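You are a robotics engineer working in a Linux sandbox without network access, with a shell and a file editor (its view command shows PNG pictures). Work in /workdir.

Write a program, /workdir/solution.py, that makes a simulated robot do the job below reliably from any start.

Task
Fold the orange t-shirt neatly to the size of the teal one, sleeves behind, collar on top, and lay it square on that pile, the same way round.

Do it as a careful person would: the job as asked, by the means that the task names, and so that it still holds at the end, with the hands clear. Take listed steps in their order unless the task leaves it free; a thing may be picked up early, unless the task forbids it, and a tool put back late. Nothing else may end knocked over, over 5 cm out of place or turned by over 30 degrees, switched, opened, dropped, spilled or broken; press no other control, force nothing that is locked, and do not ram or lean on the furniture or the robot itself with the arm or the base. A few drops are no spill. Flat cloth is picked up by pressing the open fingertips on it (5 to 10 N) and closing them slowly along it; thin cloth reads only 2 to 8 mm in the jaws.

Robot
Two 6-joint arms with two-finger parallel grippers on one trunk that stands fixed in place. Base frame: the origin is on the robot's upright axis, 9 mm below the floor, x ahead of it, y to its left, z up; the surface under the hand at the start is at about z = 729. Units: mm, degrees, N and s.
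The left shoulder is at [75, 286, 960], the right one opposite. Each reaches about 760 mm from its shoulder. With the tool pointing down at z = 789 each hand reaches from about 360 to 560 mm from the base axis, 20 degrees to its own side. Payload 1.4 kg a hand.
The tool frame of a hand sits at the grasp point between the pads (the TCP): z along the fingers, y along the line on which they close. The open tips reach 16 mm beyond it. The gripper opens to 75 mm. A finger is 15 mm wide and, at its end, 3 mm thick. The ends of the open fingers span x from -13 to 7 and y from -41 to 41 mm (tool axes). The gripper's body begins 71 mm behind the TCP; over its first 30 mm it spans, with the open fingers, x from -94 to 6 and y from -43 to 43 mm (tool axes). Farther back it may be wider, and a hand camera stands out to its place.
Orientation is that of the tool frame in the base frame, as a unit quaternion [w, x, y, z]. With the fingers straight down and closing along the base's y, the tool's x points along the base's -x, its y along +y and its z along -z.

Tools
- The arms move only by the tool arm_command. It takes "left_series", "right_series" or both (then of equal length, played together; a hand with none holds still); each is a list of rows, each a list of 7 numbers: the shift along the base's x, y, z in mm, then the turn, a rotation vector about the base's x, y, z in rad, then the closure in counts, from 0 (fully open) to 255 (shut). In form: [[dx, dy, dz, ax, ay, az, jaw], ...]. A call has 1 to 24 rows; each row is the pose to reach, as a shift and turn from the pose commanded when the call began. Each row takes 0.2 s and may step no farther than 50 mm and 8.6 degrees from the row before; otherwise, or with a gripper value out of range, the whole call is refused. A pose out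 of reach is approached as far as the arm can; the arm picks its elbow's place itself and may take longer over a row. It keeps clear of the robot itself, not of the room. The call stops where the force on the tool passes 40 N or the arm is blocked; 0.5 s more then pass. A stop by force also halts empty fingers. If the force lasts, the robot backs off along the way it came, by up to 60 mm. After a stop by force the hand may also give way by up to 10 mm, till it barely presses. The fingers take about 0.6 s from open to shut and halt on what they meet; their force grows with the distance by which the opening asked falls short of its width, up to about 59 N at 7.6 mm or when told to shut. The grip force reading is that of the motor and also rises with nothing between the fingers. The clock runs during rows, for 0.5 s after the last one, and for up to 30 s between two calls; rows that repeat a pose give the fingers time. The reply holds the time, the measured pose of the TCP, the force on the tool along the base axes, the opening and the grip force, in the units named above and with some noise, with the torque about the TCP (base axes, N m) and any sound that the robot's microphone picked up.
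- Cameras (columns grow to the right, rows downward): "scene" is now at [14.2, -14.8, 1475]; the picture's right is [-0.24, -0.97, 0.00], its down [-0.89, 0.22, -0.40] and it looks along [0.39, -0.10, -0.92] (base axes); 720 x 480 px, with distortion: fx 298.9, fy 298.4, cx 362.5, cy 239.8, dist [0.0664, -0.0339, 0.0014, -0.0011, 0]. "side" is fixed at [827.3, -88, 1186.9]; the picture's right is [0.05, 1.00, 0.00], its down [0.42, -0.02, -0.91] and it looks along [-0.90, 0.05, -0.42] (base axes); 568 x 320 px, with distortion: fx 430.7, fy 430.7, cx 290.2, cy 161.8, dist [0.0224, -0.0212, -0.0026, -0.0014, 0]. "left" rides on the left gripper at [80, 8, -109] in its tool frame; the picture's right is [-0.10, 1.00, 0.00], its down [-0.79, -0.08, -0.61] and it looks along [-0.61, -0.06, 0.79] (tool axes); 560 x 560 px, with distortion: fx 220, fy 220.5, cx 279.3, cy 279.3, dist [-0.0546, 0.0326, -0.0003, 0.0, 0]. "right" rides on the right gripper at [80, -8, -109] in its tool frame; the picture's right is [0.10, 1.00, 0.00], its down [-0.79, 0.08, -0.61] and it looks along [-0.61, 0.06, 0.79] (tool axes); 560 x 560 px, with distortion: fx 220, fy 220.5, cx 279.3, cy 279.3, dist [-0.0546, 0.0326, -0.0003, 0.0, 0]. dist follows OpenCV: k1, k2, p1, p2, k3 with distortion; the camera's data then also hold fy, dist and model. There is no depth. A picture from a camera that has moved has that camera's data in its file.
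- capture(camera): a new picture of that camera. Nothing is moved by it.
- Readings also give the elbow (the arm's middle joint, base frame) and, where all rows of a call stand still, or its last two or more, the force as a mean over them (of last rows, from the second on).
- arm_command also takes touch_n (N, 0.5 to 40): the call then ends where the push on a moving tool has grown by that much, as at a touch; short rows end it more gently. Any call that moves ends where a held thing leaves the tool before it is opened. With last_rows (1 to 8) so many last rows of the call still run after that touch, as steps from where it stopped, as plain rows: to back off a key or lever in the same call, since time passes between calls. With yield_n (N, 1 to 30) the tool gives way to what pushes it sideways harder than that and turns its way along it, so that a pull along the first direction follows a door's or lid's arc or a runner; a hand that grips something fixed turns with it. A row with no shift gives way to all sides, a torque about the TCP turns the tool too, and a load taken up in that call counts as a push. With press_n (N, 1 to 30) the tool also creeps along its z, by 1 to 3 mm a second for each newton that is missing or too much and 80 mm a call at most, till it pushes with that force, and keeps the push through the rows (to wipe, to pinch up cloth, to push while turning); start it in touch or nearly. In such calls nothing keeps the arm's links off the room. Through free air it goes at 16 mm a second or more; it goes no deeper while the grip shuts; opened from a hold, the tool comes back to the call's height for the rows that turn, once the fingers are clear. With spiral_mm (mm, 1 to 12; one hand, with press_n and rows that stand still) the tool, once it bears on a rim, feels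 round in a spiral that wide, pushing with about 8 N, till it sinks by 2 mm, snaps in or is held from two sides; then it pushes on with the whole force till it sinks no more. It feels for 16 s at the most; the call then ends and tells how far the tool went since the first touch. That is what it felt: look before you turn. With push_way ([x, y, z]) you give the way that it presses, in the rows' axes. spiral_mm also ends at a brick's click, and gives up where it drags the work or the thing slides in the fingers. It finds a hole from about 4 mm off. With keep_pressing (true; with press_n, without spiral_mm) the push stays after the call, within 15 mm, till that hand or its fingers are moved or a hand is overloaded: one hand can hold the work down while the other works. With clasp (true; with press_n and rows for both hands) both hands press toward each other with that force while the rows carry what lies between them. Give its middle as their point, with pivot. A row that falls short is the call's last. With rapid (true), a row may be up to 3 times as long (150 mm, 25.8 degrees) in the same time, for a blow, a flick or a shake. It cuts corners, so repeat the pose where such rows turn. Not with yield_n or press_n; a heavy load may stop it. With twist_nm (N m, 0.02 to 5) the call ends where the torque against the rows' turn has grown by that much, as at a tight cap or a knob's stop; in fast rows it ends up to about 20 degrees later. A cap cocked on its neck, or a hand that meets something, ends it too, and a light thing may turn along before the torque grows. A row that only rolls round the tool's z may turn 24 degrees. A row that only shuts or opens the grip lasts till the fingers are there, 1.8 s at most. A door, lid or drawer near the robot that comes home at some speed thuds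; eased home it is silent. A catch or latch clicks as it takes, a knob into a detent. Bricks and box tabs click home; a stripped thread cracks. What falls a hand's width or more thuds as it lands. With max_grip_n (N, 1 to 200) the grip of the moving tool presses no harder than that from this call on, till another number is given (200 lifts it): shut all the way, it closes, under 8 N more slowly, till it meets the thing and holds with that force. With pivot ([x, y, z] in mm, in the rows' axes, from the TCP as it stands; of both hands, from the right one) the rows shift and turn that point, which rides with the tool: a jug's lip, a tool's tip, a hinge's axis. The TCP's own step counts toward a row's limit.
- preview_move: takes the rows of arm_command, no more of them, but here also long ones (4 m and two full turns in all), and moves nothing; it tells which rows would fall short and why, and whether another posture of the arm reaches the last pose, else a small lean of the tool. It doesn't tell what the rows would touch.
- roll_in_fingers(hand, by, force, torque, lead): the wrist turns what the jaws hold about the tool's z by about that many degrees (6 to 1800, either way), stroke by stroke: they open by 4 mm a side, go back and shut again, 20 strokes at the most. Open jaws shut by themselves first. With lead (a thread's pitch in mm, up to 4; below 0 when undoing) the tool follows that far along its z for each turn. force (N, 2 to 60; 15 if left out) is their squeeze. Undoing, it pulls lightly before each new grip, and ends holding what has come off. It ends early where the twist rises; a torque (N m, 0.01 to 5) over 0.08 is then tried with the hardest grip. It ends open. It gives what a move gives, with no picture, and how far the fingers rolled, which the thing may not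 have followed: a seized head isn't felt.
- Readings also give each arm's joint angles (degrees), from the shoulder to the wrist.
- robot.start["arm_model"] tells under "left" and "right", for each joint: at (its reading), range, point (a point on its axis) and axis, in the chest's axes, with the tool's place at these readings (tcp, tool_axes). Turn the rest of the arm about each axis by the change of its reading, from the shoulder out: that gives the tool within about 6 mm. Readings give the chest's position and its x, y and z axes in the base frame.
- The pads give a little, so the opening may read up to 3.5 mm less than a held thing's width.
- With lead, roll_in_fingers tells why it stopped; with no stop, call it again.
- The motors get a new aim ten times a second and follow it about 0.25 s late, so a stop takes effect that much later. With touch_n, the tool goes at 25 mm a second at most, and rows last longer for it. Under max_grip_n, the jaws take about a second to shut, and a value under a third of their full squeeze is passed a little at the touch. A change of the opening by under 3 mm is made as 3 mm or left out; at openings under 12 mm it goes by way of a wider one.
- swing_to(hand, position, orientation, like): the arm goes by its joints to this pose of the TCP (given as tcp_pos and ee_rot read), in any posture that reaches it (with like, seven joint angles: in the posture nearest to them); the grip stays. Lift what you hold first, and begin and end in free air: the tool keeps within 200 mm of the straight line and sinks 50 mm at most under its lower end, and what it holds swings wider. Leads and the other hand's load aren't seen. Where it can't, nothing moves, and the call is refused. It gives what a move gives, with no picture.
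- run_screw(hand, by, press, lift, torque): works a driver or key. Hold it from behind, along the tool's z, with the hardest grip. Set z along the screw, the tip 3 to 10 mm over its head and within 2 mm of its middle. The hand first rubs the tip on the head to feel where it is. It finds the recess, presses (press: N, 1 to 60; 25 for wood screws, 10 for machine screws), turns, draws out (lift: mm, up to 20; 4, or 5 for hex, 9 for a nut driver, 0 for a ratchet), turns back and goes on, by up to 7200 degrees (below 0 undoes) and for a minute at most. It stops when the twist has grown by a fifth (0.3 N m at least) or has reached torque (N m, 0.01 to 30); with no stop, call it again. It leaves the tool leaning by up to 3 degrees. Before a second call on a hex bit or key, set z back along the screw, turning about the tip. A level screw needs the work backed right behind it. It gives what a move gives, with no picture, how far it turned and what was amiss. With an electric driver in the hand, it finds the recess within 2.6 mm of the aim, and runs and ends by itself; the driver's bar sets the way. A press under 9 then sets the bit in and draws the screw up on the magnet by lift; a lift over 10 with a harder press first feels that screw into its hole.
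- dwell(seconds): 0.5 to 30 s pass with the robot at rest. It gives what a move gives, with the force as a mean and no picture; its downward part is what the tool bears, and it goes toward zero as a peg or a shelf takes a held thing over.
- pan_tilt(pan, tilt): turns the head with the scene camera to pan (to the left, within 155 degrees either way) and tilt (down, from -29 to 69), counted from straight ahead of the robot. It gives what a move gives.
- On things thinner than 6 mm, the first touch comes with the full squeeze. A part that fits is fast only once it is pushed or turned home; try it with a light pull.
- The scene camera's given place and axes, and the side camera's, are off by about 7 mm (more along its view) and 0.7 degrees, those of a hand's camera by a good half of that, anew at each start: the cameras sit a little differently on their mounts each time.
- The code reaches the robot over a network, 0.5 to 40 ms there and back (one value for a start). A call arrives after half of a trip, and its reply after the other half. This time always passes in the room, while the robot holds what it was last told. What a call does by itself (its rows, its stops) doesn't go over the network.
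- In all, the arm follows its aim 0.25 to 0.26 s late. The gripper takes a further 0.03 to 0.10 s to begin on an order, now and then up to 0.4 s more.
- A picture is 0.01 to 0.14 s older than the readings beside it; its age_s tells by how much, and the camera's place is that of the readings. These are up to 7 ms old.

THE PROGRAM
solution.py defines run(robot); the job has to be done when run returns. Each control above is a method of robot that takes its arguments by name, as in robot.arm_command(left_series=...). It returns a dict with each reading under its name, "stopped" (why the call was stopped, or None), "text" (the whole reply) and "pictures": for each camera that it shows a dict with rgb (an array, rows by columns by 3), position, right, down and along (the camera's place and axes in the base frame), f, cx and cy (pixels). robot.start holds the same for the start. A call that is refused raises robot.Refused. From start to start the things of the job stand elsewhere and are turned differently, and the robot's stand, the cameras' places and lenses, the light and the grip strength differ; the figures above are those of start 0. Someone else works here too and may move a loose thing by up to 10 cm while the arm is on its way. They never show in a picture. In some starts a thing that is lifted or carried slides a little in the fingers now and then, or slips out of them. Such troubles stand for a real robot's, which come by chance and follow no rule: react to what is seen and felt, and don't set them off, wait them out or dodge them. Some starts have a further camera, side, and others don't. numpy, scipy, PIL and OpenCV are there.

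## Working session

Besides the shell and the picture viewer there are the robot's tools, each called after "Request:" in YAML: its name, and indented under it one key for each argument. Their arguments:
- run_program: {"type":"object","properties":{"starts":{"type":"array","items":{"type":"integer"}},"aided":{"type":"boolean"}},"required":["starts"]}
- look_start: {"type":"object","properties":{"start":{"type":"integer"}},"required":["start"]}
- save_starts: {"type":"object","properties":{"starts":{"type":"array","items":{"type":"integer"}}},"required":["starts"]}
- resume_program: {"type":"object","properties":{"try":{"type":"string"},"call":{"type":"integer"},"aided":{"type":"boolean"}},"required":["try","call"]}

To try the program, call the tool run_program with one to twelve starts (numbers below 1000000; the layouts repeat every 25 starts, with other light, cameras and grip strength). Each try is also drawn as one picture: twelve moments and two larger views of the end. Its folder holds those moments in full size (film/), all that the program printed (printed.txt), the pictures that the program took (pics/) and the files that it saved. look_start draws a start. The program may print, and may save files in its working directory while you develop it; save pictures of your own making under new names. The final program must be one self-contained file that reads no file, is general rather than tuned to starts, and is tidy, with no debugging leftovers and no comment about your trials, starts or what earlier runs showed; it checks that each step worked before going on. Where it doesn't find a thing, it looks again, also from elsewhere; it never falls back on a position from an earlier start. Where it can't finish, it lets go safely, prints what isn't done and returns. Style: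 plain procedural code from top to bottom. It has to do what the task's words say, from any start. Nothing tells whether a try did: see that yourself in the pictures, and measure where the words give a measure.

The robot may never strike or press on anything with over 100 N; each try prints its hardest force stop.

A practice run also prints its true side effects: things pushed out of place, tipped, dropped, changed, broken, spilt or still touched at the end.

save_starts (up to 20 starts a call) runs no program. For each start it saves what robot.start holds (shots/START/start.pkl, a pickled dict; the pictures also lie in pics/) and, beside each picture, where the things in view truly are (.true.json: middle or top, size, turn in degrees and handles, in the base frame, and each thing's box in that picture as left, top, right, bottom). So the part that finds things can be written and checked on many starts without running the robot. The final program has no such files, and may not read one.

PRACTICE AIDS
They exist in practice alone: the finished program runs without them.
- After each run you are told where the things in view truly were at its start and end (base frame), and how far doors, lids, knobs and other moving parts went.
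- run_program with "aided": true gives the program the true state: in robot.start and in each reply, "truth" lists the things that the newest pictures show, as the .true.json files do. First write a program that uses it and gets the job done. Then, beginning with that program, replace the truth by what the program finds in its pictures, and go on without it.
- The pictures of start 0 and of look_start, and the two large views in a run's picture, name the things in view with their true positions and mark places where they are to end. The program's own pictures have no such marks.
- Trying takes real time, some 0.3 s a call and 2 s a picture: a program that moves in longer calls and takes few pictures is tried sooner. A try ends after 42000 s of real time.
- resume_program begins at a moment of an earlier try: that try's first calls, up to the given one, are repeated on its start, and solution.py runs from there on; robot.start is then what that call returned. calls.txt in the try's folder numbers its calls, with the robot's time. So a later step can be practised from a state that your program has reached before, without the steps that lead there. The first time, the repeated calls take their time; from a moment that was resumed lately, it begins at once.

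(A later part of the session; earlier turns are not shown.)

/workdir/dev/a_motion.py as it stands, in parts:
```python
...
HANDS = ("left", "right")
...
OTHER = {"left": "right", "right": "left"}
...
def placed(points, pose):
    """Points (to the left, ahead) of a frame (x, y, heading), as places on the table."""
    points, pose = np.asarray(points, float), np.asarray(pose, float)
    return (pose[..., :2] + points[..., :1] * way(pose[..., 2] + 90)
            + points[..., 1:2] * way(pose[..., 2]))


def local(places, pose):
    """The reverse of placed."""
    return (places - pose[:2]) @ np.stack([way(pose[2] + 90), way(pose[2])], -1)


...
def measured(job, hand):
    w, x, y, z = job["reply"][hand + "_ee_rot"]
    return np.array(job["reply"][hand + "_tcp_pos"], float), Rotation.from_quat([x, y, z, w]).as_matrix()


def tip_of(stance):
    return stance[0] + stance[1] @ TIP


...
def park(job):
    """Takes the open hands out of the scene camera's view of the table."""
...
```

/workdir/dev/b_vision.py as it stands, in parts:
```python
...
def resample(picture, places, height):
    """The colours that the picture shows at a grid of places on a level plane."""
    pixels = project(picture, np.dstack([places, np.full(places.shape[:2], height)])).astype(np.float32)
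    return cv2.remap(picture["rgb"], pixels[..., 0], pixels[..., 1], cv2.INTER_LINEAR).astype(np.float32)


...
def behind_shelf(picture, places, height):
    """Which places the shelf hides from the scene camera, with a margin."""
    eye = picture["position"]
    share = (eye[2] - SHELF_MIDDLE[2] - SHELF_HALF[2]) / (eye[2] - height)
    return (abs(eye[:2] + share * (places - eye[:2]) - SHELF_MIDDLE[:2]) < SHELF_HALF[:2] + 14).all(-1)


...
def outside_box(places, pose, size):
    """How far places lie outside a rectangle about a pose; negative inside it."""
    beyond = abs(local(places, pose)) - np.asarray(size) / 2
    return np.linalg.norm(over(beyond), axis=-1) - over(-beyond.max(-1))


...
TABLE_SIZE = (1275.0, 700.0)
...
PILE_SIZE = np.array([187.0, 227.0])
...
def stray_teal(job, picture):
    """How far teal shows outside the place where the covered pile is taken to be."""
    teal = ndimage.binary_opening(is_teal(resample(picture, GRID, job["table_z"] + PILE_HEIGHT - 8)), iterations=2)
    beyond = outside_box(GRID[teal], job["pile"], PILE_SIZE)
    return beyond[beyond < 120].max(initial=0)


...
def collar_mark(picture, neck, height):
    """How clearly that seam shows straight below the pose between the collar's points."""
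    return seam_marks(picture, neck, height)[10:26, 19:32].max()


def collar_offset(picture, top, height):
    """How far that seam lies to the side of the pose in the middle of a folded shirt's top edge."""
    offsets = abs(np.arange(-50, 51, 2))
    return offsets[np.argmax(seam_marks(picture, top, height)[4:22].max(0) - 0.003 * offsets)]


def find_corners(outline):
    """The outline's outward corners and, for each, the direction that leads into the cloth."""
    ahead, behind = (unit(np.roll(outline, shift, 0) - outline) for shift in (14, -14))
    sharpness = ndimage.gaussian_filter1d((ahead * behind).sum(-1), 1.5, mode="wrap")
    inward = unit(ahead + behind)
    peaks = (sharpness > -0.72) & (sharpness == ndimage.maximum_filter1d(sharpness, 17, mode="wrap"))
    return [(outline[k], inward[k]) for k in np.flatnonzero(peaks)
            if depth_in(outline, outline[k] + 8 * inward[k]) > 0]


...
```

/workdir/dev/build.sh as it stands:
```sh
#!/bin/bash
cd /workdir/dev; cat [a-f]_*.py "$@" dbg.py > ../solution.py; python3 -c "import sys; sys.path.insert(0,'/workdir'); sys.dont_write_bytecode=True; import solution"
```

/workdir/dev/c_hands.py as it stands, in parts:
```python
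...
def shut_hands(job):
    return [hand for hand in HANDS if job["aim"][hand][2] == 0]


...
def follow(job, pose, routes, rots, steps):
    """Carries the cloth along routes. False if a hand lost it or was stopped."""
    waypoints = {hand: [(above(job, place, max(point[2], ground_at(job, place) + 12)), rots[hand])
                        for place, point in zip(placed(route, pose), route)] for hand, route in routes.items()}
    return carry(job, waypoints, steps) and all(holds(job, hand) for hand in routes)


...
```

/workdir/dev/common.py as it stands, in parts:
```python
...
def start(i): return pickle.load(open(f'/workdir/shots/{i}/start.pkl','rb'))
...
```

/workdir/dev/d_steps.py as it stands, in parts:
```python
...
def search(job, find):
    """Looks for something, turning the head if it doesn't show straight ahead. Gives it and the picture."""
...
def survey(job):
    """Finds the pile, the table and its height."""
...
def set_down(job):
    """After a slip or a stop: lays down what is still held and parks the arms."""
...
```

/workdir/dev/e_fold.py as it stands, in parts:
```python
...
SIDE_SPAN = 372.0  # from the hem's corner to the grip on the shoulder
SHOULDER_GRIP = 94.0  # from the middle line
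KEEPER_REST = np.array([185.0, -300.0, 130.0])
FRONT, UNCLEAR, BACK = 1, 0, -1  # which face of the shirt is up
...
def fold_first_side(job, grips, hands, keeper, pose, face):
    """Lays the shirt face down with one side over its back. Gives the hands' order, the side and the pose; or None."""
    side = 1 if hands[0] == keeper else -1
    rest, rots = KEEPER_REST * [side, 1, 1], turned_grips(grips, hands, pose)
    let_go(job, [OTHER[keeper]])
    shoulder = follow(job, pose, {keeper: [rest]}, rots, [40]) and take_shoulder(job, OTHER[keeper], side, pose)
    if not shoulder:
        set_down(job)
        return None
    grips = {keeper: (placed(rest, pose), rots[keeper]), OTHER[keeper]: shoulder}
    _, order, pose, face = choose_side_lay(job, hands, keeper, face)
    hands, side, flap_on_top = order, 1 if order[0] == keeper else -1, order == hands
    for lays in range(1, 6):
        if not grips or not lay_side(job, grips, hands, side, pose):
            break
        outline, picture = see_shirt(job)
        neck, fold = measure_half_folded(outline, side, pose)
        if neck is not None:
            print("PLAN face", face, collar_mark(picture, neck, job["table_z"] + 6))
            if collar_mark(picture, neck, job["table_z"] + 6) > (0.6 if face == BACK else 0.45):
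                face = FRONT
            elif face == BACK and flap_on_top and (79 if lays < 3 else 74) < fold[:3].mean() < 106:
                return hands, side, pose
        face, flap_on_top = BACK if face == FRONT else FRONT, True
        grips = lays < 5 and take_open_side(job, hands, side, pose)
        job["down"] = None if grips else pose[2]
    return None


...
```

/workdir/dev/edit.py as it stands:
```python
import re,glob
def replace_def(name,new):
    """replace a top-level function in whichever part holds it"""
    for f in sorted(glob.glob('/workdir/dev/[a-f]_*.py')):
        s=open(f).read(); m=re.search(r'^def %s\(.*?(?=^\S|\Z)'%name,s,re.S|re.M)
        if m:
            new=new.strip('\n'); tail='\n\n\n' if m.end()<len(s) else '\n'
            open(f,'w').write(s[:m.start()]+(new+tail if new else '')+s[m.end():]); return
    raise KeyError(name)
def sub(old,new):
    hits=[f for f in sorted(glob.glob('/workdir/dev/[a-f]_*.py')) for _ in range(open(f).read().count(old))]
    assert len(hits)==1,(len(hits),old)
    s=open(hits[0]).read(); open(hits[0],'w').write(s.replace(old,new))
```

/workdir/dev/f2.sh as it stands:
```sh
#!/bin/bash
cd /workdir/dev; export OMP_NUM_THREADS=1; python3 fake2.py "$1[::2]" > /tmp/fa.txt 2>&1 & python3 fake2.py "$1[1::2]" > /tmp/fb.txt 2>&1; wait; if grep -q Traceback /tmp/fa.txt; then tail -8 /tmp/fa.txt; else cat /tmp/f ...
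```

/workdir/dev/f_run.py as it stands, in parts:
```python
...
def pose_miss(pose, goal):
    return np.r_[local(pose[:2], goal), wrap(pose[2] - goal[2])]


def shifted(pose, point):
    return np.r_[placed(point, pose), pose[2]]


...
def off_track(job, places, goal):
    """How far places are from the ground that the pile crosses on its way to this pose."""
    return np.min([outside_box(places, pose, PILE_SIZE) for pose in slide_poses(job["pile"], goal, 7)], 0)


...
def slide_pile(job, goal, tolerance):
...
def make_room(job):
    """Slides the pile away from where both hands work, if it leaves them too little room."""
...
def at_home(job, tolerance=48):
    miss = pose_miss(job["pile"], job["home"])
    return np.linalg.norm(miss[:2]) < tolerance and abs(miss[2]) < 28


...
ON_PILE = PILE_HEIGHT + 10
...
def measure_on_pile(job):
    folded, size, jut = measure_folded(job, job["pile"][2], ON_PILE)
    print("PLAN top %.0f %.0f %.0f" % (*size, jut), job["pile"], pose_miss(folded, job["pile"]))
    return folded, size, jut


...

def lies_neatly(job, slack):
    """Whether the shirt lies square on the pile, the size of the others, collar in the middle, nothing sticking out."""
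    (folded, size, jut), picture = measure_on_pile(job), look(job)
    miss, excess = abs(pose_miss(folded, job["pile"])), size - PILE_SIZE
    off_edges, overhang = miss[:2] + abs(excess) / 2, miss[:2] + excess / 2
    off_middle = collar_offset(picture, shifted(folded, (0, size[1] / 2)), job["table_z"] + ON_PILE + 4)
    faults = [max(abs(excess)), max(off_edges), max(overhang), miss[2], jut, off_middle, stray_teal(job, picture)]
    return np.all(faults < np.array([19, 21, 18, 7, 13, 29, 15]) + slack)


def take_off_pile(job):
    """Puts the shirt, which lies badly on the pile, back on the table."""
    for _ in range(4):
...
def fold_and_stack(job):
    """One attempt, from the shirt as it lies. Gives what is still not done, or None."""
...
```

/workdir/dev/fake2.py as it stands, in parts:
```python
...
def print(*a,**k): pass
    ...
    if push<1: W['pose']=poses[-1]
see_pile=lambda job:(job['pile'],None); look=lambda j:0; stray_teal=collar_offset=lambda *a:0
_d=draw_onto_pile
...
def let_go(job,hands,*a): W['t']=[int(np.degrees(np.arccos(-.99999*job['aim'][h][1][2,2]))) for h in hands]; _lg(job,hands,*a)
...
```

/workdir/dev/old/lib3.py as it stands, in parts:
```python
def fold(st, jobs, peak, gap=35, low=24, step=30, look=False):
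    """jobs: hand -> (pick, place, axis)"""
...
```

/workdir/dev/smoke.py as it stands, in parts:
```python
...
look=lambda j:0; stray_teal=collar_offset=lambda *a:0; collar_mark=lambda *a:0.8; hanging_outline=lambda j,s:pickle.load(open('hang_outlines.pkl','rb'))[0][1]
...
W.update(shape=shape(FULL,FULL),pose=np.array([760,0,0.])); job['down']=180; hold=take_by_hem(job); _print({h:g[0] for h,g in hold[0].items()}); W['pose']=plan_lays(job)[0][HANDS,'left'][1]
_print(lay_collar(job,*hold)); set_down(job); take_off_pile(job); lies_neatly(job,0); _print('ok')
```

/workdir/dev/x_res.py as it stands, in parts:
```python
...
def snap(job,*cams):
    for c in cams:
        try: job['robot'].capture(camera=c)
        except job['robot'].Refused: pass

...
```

View /workdir/tmp/m.png

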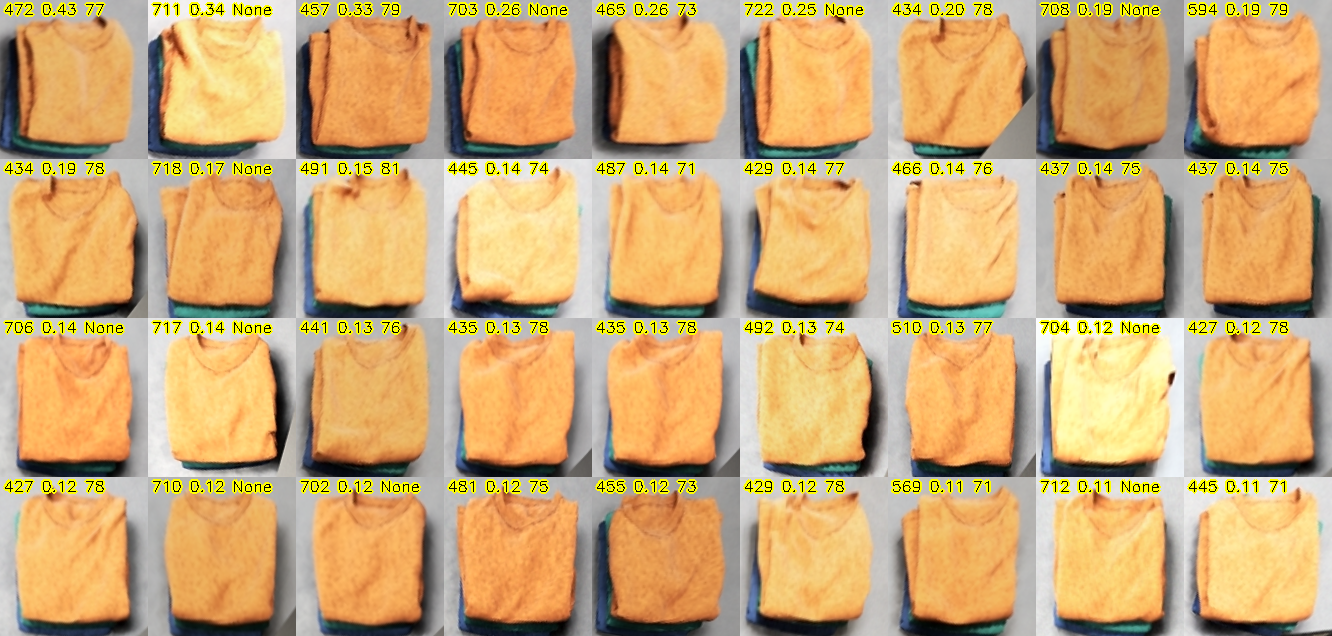

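```bash
cd /workdir/dev; cat > /tmp/e1.py <<'EOF'
import sys; sys.path.insert(0,'/workdir/dev')
from edit import *
sub('''def find_corners(outline):''','''def creasing(picture, folded, size, height):
    """How strongly creases and steps shade the top of a folded shirt, its rim and collar left out."""
    points = np.dstack(np.meshgrid(*(np.arange(18 - half, half - 18, 2.0) for half in size / 2)))
    places = placed(points, folded)
    light = np.log(resample(picture, places, height)[..., 1:].sum(-1) + 10)
    off_collar = np.linalg.norm((points - [0, size[1] / 2]) / [62, 80], axis=-1) > 1
    weight = (off_collar & ~behind_shelf(picture, places, height)).astype(np.float32)
    fine, coarse = (cv2.GaussianBlur(light * weight, (0, 0), blur) / (cv2.GaussianBlur(weight, (0, 0), blur) + 1e-6)
                    for blur in (1.5, 10))
    return 50 * np.percentile(abs(fine - coarse) * weight, 98.3)


def find_corners(outline):''')
replace_def('lies_neatly','''
def lies_neatly(job, slack):
    """Whether the shirt lies smooth and square on the pile, of its size, collar in the middle, nothing sticking out."""
    (folded, size, jut), picture, height = measure_on_pile(job), look(job), job["table_z"] + ON_PILE + 5
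    miss, excess = abs(pose_miss(folded, job["pile"])), size - PILE_SIZE
    off_edges, overhang = miss[:2] + abs(excess) / 2, miss[:2] + excess / 2
    off_middle = collar_offset(picture, shifted(folded, (0, size[1] / 2)), height)
    faults = [(max(abs(excess)), 19), (max(off_edges), 21), (max(overhang), 18), (miss[2], 7), (jut, 13),
              (off_middle, 29), (creasing(picture, folded, size, height), 13), (stray_teal(job, picture), 15)]
    print("PLAN faults", np.array(faults)[:, 0].round(), slack)
    return all(fault < limit + slack for fault, limit in faults)
''')
sub('''    let_go(job, [OTHER[keeper]])
    shoulder =''','''    if outside_box(placed(rest, pose), job["table"], TABLE_SIZE) > 90:  # a dropped corner would swing off the table
        follow(job, pose, {keeper: [rest], OTHER[keeper]: [(-side * 90, -290, 30)]}, rots, [40])
    let_go(job, [OTHER[keeper]])
    shoulder =''')
sub('''            if collar_mark(picture, neck, job["table_z"] + 6) > (0.6 if face == BACK else 0.45):
                face = FRONT
            elif face == BACK and flap_on_top and (79 if lays < 3 else 74) < fold[:3].mean() < 106:''','''            sleeve_out = (side * local(outline, neck)[:, 0]).max() > 210
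            if collar_mark(picture, neck, job["table_z"] + 6) > (0.6 if face == BACK else 0.45):
                face = FRONT
            elif face == BACK and flap_on_top and sleeve_out and (79 if lays < 3 else 74) < fold[:3].mean() < 106:''')
sub('SHOULDER_GRIP = 94.0','SHOULDER_GRIP = 95.0')
replace_def('run','''
def keep_trying(job):
    """Makes attempts until the job is done or has taken too long. Gives what is still not done, or None."""
    undone = "the t-shirt is not folded"
    while undone and not job["given_up"] and job["reply"]["clock"] < PATIENCE:
        try:
            undone = fold_and_stack(job)
        except LookupError as trouble:
            undone = f"the t-shirt is not on the pile ({trouble})"
            job["given_up"] = not shut_hands(job)
            if shut_hands(job):  # it may hang from a hand, out of sight beside the table
                set_down(job)
    return undone


def tidy_up(job):
    """Lets go of the unfinished shirt and, if the way is clear, slides the pile back to its place."""
    if shut_hands(job):
        let_go(job, shut_hands(job))
    if not at_home(job):
        outline, _ = search(job, find_shirt)
        if outline is None or off_track(job, outline, job["home"]).min() > 20:
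            slide_pile(job, job["home"], (20, 20, 10))


def run(robot):
    job = {"robot": robot, "reply": robot.start, "adrift": set(), "camera_fix": np.zeros(6), "head": None,
           "table_z": 729.0, "pile": None, "down": None, "keepers": [], "plans": None, "misses": 0, "given_up": False}
    job["aim"] = {hand: (*measured(job, hand), 75) for hand in HANDS}
    try:
        park(job)
        survey(job)
        make_room(job)
        undone = keep_trying(job)
        if undone:
            tidy_up(job)
        if not at_home(job):
            print("Not done: the pile is not back in its place.")
    except (LookupError, robot.Refused) as trouble:
        undone = f"the t-shirt is not on the pile ({trouble})"
        if shut_hands(job):
            set_down(job)
            let_go(job, HANDS)
    print(f"Not done: {undone}." if undone else "The t-shirt lies folded on the pile.")
''')
EOF
python3 /tmp/e1.py && sed -i 's/stray_teal=collar_offset=/creasing=stray_teal=collar_offset=/' smoke.py fake2.py && cat > x_snap.py <<'EOF'

LAST_RETRY, PATIENCE = 100.0, 330.0
_MODE=[None]
_set_gap0=set_gap
def set_gap(job,hands,gap):
    def shots(t):
        if _MODE[0]:
            for h in hands:
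                snap(job,h); p,R=measured(job,h); print('SNAP',_MODE[0],t,h,np.r_[tip_of((p,R))-tip_of(job['aim'][h]),tip_of((p,R))])
            if 'side' in job['robot'].start['pictures']: snap(job,'side'); print('SNAP',_MODE[0],t,'side')
    was=job['aim'][list(hands)[0]][2]
    if gap==0: shots('pressed')
    elif was==0: shots('end')
    r=_set_gap0(job,hands,gap)
    if gap==0: shots('shut')
    return r
def _mode(name):
    f=globals()[name]
    def g(*a):
        _MODE[0]=name
        try: return f(*a)
        finally: _MODE[0]=None
    globals()[name]=g
_mode('draw_onto_pile'); _mode('fold_in_half')
EOF
python3 smoke.py && ./f2.sh "[19,10,17,7]" && ./build.sh x_res.py x_snap.py && echo built
```

```text
[] -10.0
[ 573.8 -359.3  130. ]
| trail c[12, 712] r59 j4 t[10, 10] | low c[9] r121 j4 t[12] ['left'] [None, 'left']
{'left': array([346.8, 136.2]), 'right': array([ 346.8, -136.2])}
(('left', 'right'), 'left', array([560., -20.,   0.]), 1)
ok
 7 t r | S1a c[17] r52 j4 | S1a c[12] r138 j5 | S2 c[8] r71 j8 | H c[2199,43] r19 j5 [572  74 335]True 1| T c[] r218 j6 
10 t l | S1a c[13] r49 j4 | S1a c[12] r134 j4 | S2 c[8] r62 j5 | H c[7777,59] r21 j4 [572 -74  25]True 1| T c[] r411 j7 
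17 t r | S1a c[18] r53 j4 | S1a c[10] r188 j4 | S2 c[8] r74 j4 | H c[96,45] r20 j4 [605   0   0]True 2| T c[] r366 j6 
19 t r | S1a c[10] r53 j4 | S1a c[22] r32 j4 | S2 c[14] r82 j4 | H c[14867,116] r21 j4 [481  75 310]True 3| T c[] r256 j-18 
built
```

Request:
run_program:
  starts: [707,711,713,708,712,720,718,719,703,705,744,735]
  aided: true

```text
start 707: the program ran to its end; ended at 328 s after 189 calls; force stops 0; side effects: none; picture: runs/081_start707/film.png
truly, at the start (base frame, mm): orange t-shirt middle [420.0, 0.0, 749.0], its own corners (two of the hem, then the upper outer ends) [[386.0, -14.0, 720.0], [433.0, -20.0, 720.0], [484.0, -64.0, 720.0], [384.0, 89.0, 720.0]], the middle of its top edge [474.0, 36.0, 720.0], 21% lying open; folded teal t-shirt middle [418.0, -330.0, 750.0], turned -67.0 degrees; folded blue t-shirt middle [414.0, -331.0, 729.0], turned -69.0 degrees
truly, at the end (base frame, mm): orange t-shirt middle [414.0, -325.0, 771.0], its own corners (two of the hem, then the upper outer ends) [[487.0, -263.0, 767.0], [502.0, -305.0, 777.0], [406.0, -283.0, 769.0], [441.0, -356.0, 774.0]], the middle of its top edge [523.0, -301.0, 762.0], 28% lying open; folded teal t-shirt middle [417.0, -332.0, 750.0], turned -68.0 degrees; folded blue t-shirt middle [414.0, -331.0, 729.0], turned -71.0 degrees

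start 711: the program ran to its end; ended at 333 s after 179 calls; force stops 0; side effects: none; picture: runs/081_start711/film.png
truly, at the start (base frame, mm): orange t-shirt middle [468.0, 25.0, 758.0], its own corners (two of the hem, then the upper outer ends) [[432.0, 30.0, 730.0], [469.0, 0.0, 730.0], [489.0, -64.0, 729.0], [485.0, 119.0, 729.0]], the middle of its top edge [534.0, 26.0, 730.0], 21% lying open
truly, at the end (base frame, mm): orange t-shirt middle [521.0, -363.0, 781.0], its own corners (two of the hem, then the upper outer ends) [[601.0, -298.0, 776.0], [612.0, -356.0, 780.0], [550.0, -421.0, 783.0], [541.0, -392.0, 790.0]], the middle of its top edge [627.0, -316.0, 770.0], 28% lying open; folded teal t-shirt middle [522.0, -360.0, 759.0], turned -62.0 degrees

start 713: the program ran to its end; ended at 334 s after 176 calls; force stops 0; side effects: none; picture: runs/081_start713/film.png
truly, at the start (base frame, mm): orange t-shirt middle [502.0, 3.0, 752.0], its own corners (two of the hem, then the upper outer ends) [[478.0, 32.0, 723.0], [486.0, -15.0, 723.0], [458.0, -77.0, 723.0], [576.0, 63.0, 723.0]], the middle of its top edge [552.0, -39.0, 723.0], 21% lying open; folded teal t-shirt middle [207.0, -337.0, 753.0], turned -104.0 degrees; folded blue t-shirt middle [203.0, -335.0, 732.0], turned -106.0 degrees
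truly, at the end (base frame, mm): orange t-shirt middle [428.0, -196.0, 730.0], its own corners (two of the hem, then the upper outer ends) [[504.0, 2.0, 730.0], [260.0, -4.0, 725.0], [503.0, -153.0, 723.0], [445.0, -256.0, 738.0]], the middle of its top edge [436.0, -377.0, 725.0], 53% lying open; folded teal t-shirt middle [207.0, -337.0, 753.0], turned -104.0 degrees; folded blue t-shirt middle [203.0, -335.0, 732.0], turned -106.0 degrees

start 708: the program ran to its end; ended at 329 s after 178 calls; force stops 0; side effects: none; picture: runs/081_start708/film.png
truly, at the start (base frame, mm): orange t-shirt middle [375.0, 40.0, 759.0], its own corners (two of the hem, then the upper outer ends) [[339.0, 30.0, 730.0], [385.0, 18.0, 730.0], [430.0, -33.0, 730.0], [351.0, 133.0, 730.0]], the middle of its top edge [434.0, 68.0, 730.0], 20% lying open; folded teal t-shirt middle [491.0, -379.0, 760.0], turned -75.0 degrees; folded blue t-shirt middle [490.0, -370.0, 739.0], turned -78.0 degrees
truly, at the end (base frame, mm): orange t-shirt middle [490.0, -377.0, 783.0], its own corners (two of the hem, then the upper outer ends) [[565.0, -344.0, 781.0], [599.0, -399.0, 783.0], [467.0, -412.0, 781.0], [489.0, -403.0, 791.0]], the middle of its top edge [602.0, -359.0, 776.0], 27% lying open; folded teal t-shirt middle [491.0, -379.0, 760.0], turned -76.0 degrees; folded blue t-shirt middle [490.0, -370.0, 739.0], turned -78.0 degrees

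start 712: the program ran to its end; ended at 405 s after 209 calls; force stops 0; side effects: none; picture: runs/081_start712/film.png
truly, at the start (base frame, mm): orange t-shirt middle [381.0, 243.0, 741.0], its own corners (two of the hem, then the upper outer ends) [[348.0, 226.0, 712.0], [395.0, 223.0, 712.0], [450.0, 182.0, 712.0], [339.0, 329.0, 712.0]], the middle of its top edge [433.0, 282.0, 712.0], 20% lying open; folded teal t-shirt middle [473.0, -75.0, 742.0], turned -112.0 degrees; folded blue t-shirt middle [472.0, -69.0, 721.0], turned -115.0 degrees
truly, at the end (base frame, mm): orange t-shirt middle [475.0, -84.0, 763.0], its own corners (two of the hem, then the upper outer ends) [[568.0, -107.0, 758.0], [554.0, -148.0, 766.0], [435.0, -98.0, 760.0], [470.0, -134.0, 766.0]], the middle of its top edge [577.0, -136.0, 761.0], 27% lying open

start 720: the program ran to its end; ended at 398 s after 177 calls; force stops 0; side effects: guest pile was pushed out of place; picture: runs/081_start720/film.png
truly, at the start (base frame, mm): orange t-shirt middle [311.0, 167.0, 755.0], its own corners (two of the hem, then the upper outer ends) [[299.0, 132.0, 727.0], [335.0, 162.0, 727.0], [403.0, 169.0, 726.0], [222.0, 201.0, 726.0]], the middle of its top edge [322.0, 231.0, 727.0], 21% lying open
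truly, at the end (base frame, mm): orange t-shirt middle [485.0, 249.0, 736.0], its own corners (two of the hem, then the upper outer ends) [[582.0, 264.0, 732.0], [568.0, 193.0, 737.0], [488.0, 275.0, 730.0], [498.0, 203.0, 742.0]], the middle of its top edge [596.0, 219.0, 727.0], 29% lying open

start 718: the program ran to its end; ended at 311 s after 171 calls; force stops 0; side effects: none; picture: runs/081_start718/film.png
truly, at the start (base frame, mm): orange t-shirt middle [439.0, 54.0, 751.0], its own corners (two of the hem, then the upper outer ends) [[402.0, 52.0, 722.0], [444.0, 31.0, 722.0], [477.0, -28.0, 722.0], [435.0, 150.0, 722.0]], the middle of its top edge [502.0, 70.0, 722.0], 21% lying open; folded teal t-shirt middle [450.0, -296.0, 752.0], turned -120.0 degrees; folded blue t-shirt middle [449.0, -287.0, 731.0], turned -123.0 degrees
truly, at the end (base frame, mm): orange t-shirt middle [448.0, -296.0, 775.0], its own corners (two of the hem, then the upper outer ends) [[543.0, -344.0, 770.0], [509.0, -385.0, 773.0], [447.0, -308.0, 767.0], [411.0, -339.0, 780.0]], the middle of its top edge [532.0, -365.0, 771.0], 26% lying open; folded teal t-shirt middle [450.0, -296.0, 752.0], turned -120.0 degrees; folded blue t-shirt middle [449.0, -287.0, 731.0], turned -123.0 degrees

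start 719: the program ran to its end; ended at 352 s after 191 calls; force stops 0; side effects: guest pile was pushed out of place; picture: runs/081_start719/film.png
truly, at the start (base frame, mm): orange t-shirt middle [436.0, 367.0, 741.0], its own corners (two of the hem, then the upper outer ends) [[419.0, 335.0, 713.0], [460.0, 359.0, 713.0], [527.0, 356.0, 713.0], [354.0, 415.0, 713.0]], the middle of its top edge [458.0, 429.0, 713.0], 21% lying open
truly, at the end (base frame, mm): orange t-shirt middle [555.0, 220.0, 719.0], its own corners (two of the hem, then the upper outer ends) [[332.0, 147.0, 713.0], [421.0, 413.0, 715.0], [658.0, 372.0, 725.0], [564.0, 7.0, 737.0]], the middle of its top edge [605.0, 211.0, 723.0], 72% lying open

start 703: the program ran to its end; ended at 329 s after 189 calls; force stops 0; side effects: none; picture: runs/081_start703/film.png
truly, at the start (base frame, mm): orange t-shirt middle [358.0, -102.0, 749.0], its own corners (two of the hem, then the upper outer ends) [[323.0, -113.0, 721.0], [369.0, -123.0, 721.0], [417.0, -171.0, 720.0], [329.0, -11.0, 720.0]], the middle of its top edge [415.0, -70.0, 721.0], 21% lying open; folded teal t-shirt middle [417.0, -384.0, 750.0], turned -63.0 degrees; folded blue t-shirt middle [413.0, -386.0, 729.0], turned -66.0 degrees
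truly, at the end (base frame, mm): orange t-shirt middle [413.0, -403.0, 774.0], its own corners (two of the hem, then the upper outer ends) [[471.0, -328.0, 770.0], [521.0, -395.0, 767.0], [386.0, -421.0, 766.0], [432.0, -440.0, 781.0]], the middle of its top edge [516.0, -358.0, 765.0], 28% lying open; folded teal t-shirt middle [416.0, -386.0, 750.0], turned -63.0 degrees; folded blue t-shirt middle [412.0, -388.0, 729.0], turned -65.0 degrees

start 705: the program ran to its end; ended at 301 s after 168 calls; force stops 0; side effects: none; picture: runs/081_start705/film.png
truly, at the start (base frame, mm): orange t-shirt middle [486.0, 25.0, 754.0], its own corners (two of the hem, then the upper outer ends) [[449.0, 22.0, 726.0], [492.0, 2.0, 726.0], [528.0, -56.0, 725.0], [478.0, 120.0, 725.0]], the middle of its top edge [548.0, 43.0, 725.0], 21% lying open; folded teal t-shirt middle [432.0, -363.0, 755.0], turned -82.0 degrees; folded blue t-shirt middle [432.0, -357.0, 734.0], turned -84.0 degrees
truly, at the end (base frame, mm): orange t-shirt middle [420.0, -367.0, 778.0], its own corners (two of the hem, then the upper outer ends) [[514.0, -332.0, 776.0], [532.0, -372.0, 776.0], [381.0, -382.0, 771.0], [435.0, -413.0, 788.0]], the middle of its top edge [529.0, -338.0, 776.0], 26% lying open; folded teal t-shirt middle [431.0, -363.0, 755.0], turned -82.0 degrees; folded blue t-shirt middle [432.0, -357.0, 734.0], turned -84.0 degrees

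start 744: the program ran to its end; ended at 611 s after 301 calls; force stops 0; side effects: none; picture: runs/081_start744/film.png
truly, at the start (base frame, mm): orange t-shirt middle [437.0, 367.0, 750.0], its own corners (two of the hem, then the upper outer ends) [[419.0, 335.0, 722.0], [460.0, 359.0, 722.0], [527.0, 356.0, 721.0], [354.0, 415.0, 721.0]], the middle of its top edge [458.0, 429.0, 721.0], 21% lying open
truly, at the end (base frame, mm): orange t-shirt middle [691.0, 148.0, 773.0], its own corners (two of the hem, then the upper outer ends) [[738.0, 233.0, 770.0], [794.0, 151.0, 772.0], [683.0, 186.0, 771.0], [725.0, 126.0, 778.0]], the middle of its top edge [796.0, 207.0, 764.0], 27% lying open

start 735: the program ran to its end; ended at 349 s after 182 calls; force stops 0; side effects: none; picture: runs/081_start735/film.png
truly, at the start (base frame, mm): orange t-shirt middle [317.0, -71.0, 756.0], its own corners (two of the hem, then the upper outer ends) [[281.0, -77.0, 728.0], [325.0, -94.0, 728.0], [364.0, -149.0, 727.0], [303.0, 23.0, 727.0]], the middle of its top edge [379.0, -49.0, 728.0], 21% lying open; folded teal t-shirt middle [477.0, -297.0, 758.0], turned -100.0 degrees; folded blue t-shirt middle [475.0, -296.0, 736.0], turned -103.0 degrees
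truly, at the end (base frame, mm): orange t-shirt middle [475.0, -299.0, 780.0], its own corners (two of the hem, then the upper outer ends) [[578.0, -285.0, 777.0], [576.0, -345.0, 778.0], [425.0, -283.0, 776.0], [471.0, -341.0, 789.0]], the middle of its top edge [581.0, -335.0, 781.0], 28% lying open; folded teal t-shirt middle [477.0, -297.0, 758.0], turned -100.0 degrees
```

```bash
cd /workdir/dev; python3 sum.py 081 | cut -c1-900; grep -H "PLAN faults" ../runs/081_*/log.txt | sed 's/.*start//; s/.log.txt:PLAN faults//'
```

```text
703 t329.0 make_room sp 407 HEM 269 (20 w103 m0.84) S1@67 side side S2@97 H4@109 sl sl T@140 T@157 NEAT push_home NEAT
705 t301.1 make_room sp 403 HEM 269 (25 w102 m0.84) S1@63 side side S2@93 H4@105 sl sl T@135 NEAT push_home NEAT
707 t327.9 make_room sp 404 HEM 285 (20 w101 m0.78) S1@65 side side S2@95 H4@107 sl sl sl T@142 T@159 NEAT push_home NEAT
708 t328.7 make_room sp 402 HEM 250 (30 w101 m0.85) S1@67 side side S2@97 H4@109 sl sl sl T@145 NEAT push_home NEAT
711 t333.0 make_room sp 393 HEM 273 (22 w98 m0.81) S1@64 side side S2@94 H4@106 sl sl sl sl T@146 NEAT push_home NEAT
712 t404.6 make_room sl PM41:178 PM42:96 sp 409 HEM 264 (19 w100 m0.83) S1@73 side side S2@103 H4@115 sl sl sl PM148:185 PM149:88 sl T@156 sl T@175 NEAT push_home NEAT
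713 t333.9 make_room sp 364 low1 357 low1 366 HEM 263 (26 w97 m0.84) S1@92 side side side side side sp 448 Not done: the t-shirt is not folded.
718 t310.4 make_room sp 404 HEM 279 (32 w99 m0.83) S1@64 side side S2@94 H4@106 sl sl T@137 NEAT push_home NEAT
719 t351.5 make_room sl PM41:191 PM42:233 PM43:3 draw_nearer low1 309 low1 334 low1 460 low1 331 low1 449 HEM 328 (166 w35 m0.26) (154 w33 m0.19) HEM 357 low1 471 low1 338 Not done: the pile is not back in its place. Not done: the t-shirt is not folded.
720 t397.2 make_room sl PM40:192 PM41:239 sp 411 HEM 280 (17 w99 m0.81) S1@74 side side S2@104 H4@116 sl sl sl PM149:227 PM150:265 PM151:9 sl PM155:26 sl sl make_room sl PM172:168 PM173:25 BAD:pile Not done: the pile is not back in its place. Not done: the t-shirt is not on the pile.
735 t348.9 make_room sp 393 HEM 258 (22 w101 m0.84) S1@66 side side S2@96 H4@108 sl sl sl sl T@149 NEAT push_home NEAT
744 t610.9 make_room sl PM40:188 PM41:234 draw_nearer low1 302 low1 311 HEM 280 (113 w95 m0.24) (126 w100 m0.21) low1 438 low1 409 HEM 274 (15 w107 m0.83) S1@142 side side S2@173 H4@185 sl sl sl PM218:199 PM219:277 PM220:12 sl PM224:4 sl sl sl T@242 T@259 !reach263 NEAT push_home PM293:110 PM294:33 NEAT
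703 [11. 12. 12.  0.  5. 10. 11.  0.] 2
703 [11. 12. 12.  0.  5. 10. 11.  0.] 5
705 [2. 2. 2. 3. 5. 4. 5. 0.] 2
705 [1. 2. 2. 3. 5. 4. 4. 0.] 5
707 [17. 16. 16.  2.  4. 20.  4.  0.] 2
707 [17. 16. 16.  2.  4. 20.  4.  0.] 5
708 [9. 9. 9. 2. 5. 4. 4. 0.] 2
708 [10.  9.  9.  2.  4.  4.  4.  0.] 5
711 [15. 10. 10.  7.  8.  6.  4.  0.] 2
711 [14. 10. 10.  7.  7.  6.  4.  0.] 5
712 [ 4. 12. 12.  2.  3.  0.  4.  2.] 2
712 [ 4. 12. 12.  3.  3.  0.  4.  2.] 5
718 [ 7.  7.  7.  5. 11.  4.  5.  2.] 2
718 [ 7.  7.  7.  5. 12.  4.  5.  2.] 5
735 [ 9. 10. 10.  2.  7. 10.  5.  1.] 2
735 [ 9. 10. 10.  2.  8.  8.  5.  1.] 5
744 [12. 10. 10.  0.  6. 10.  7.  0.] 2
744 [10. 10.  9.  0.  5.  2.  6.  0.] 5
```

```bash
cd /workdir/dev; grep -E "PLAN (S1|face|neck|collar)|<< pinch|>> lay_side" ../runs/081_start713/log.txt | tail -32; cat pl.py; python3 pl.py 081 S1 5 "[713]" 300
```

```text
<< pinch r [457. -73.] yaw-45 lean0 l [572.  67.] yaw-65 lean20 True
<< pinch l [349.  20.] yaw-125 lean0 True
<< pinch l [569.  47.] yaw-75 lean25 True
<< pinch l [ 361. -164.] yaw-100 lean20 r [ 496. -371.] yaw-10 lean0 True
PLAN collar 26 w97 m0.84 [433.01 -41.25  -2.18] [-25.05 -27.06] [560. -20.   0.] left
PLAN neck 26 w105 [430.3  -22.34  -8.72] [-17.5  -30.86]
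<< pinch r [500.  63.] yaw-10 lean25 True
>> lay_side
PLAN S1 20 [494.7  -21.71 -81.8 ] [113.62 117.93 117.71 100.4 ] [-150.99 -424.88]
PLAN face 1 0.7262596
PLAN S1 20 [496.08 -21.06 -82.09] [112.83 117.13 116.37  97.85] [-150.98 -427.66]
<< pinch l [393. 169.] yaw-125 lean0 r [ 486. -199.] yaw-260 lean0 True
>> lay_side
PLAN S1 58 [544.05  -6.99 -91.58] [81.94 74.29 72.64 37.65] [-149.33 -400.61]
PLAN face -1 0.25234967
PLAN S1 56 [544.55  -7.39 -91.43] [81.06 73.57 72.07 37.59] [-149.35 -401.22]
<< pinch l [480. 177.] yaw45 lean0 r [ 505. -189.] yaw90 lean0 True
>> lay_side
PLAN S1 41 [571.07  11.32 -93.13] [60.92 47.66 34.4   4.49] [-150.99 -426.04]
PLAN face 1 0.29696405
PLAN S1 42 [571.12  11.24 -93.11] [60.82 47.57 34.33  4.47] [-150.99 -426.13]
<< pinch l [506. 216.] yaw40 lean0 r [ 527. -155.] yaw85 lean0 True
>> lay_side
PLAN S1 41 [525.48 -28.01 -82.03] [84.59 83.29 84.83 76.12] [-150.87 -422.66]
PLAN face -1 0.14873704
PLAN S1 42 [525.41 -28.17 -82.05] [84.45 83.4  84.65 76.16] [-150.84 -422.78]
<< pinch l [423. 157.] yaw-125 lean0 r [ 513. -190.] yaw-260 lean0 True
>> lay_side
PLAN S1 31 [511.93 -38.16 -77.74] [79.81 79.97 82.52 89.05] [-150.74 -432.51]
PLAN face 1 0.3645326
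<< pinch l [392. 150.] yaw-130 lean0 r [ 646. -204.] yaw20 lean25 True
"""pl.py RUN names cols [starts] [size]: plan views of the PLAN/CLOSE/end pictures with these names"""
from S import *
names=sys.argv[2].split(','); cols=int(sys.argv[3]); N=int(sys.argv[5]) if len(sys.argv)>5 else 1500//cols; ims=[]
for r in sys.argv[1].split(','):
  for j in runs(r):
    if len(sys.argv)>4 and sys.argv[4] and j['n'] not in eval(sys.argv[4]): continue
    for c in j['caps']:
        for l in c['lines']:
            w=l.split()
            if len(w)>2 and w[0] in('PLAN','CLOSE','STEP') and w[1] in names:
                v=nums(l); H=150 if w[0]!='PLAN' or w[1] in('packet','top') else 250; z=v[3] if w[0]=='CLOSE' else 56 if w[1] in('end','top') else 10
                im=plan(pic(j,c),v[:3],(H,H),2*H/N,j['table_z']+z)[:N,:N].copy(); q=lambda v:tuple((N/2+np.array(v)*N/2/H).astype(int).tolist())
                if H==150: cv2.rectangle(im,q((-92,-111)),q((92,111)),(0,0,255))
                if w[1] in('collar','neck'): cv2.circle(im,q((0,-100)),2,(0,0,255))
                ims.append(label(im,'%d '%j['n']+l[len(w[0])+1:l.index('[')].replace('collar ','')))
save('m.png',montage(ims[:48],cols))
```

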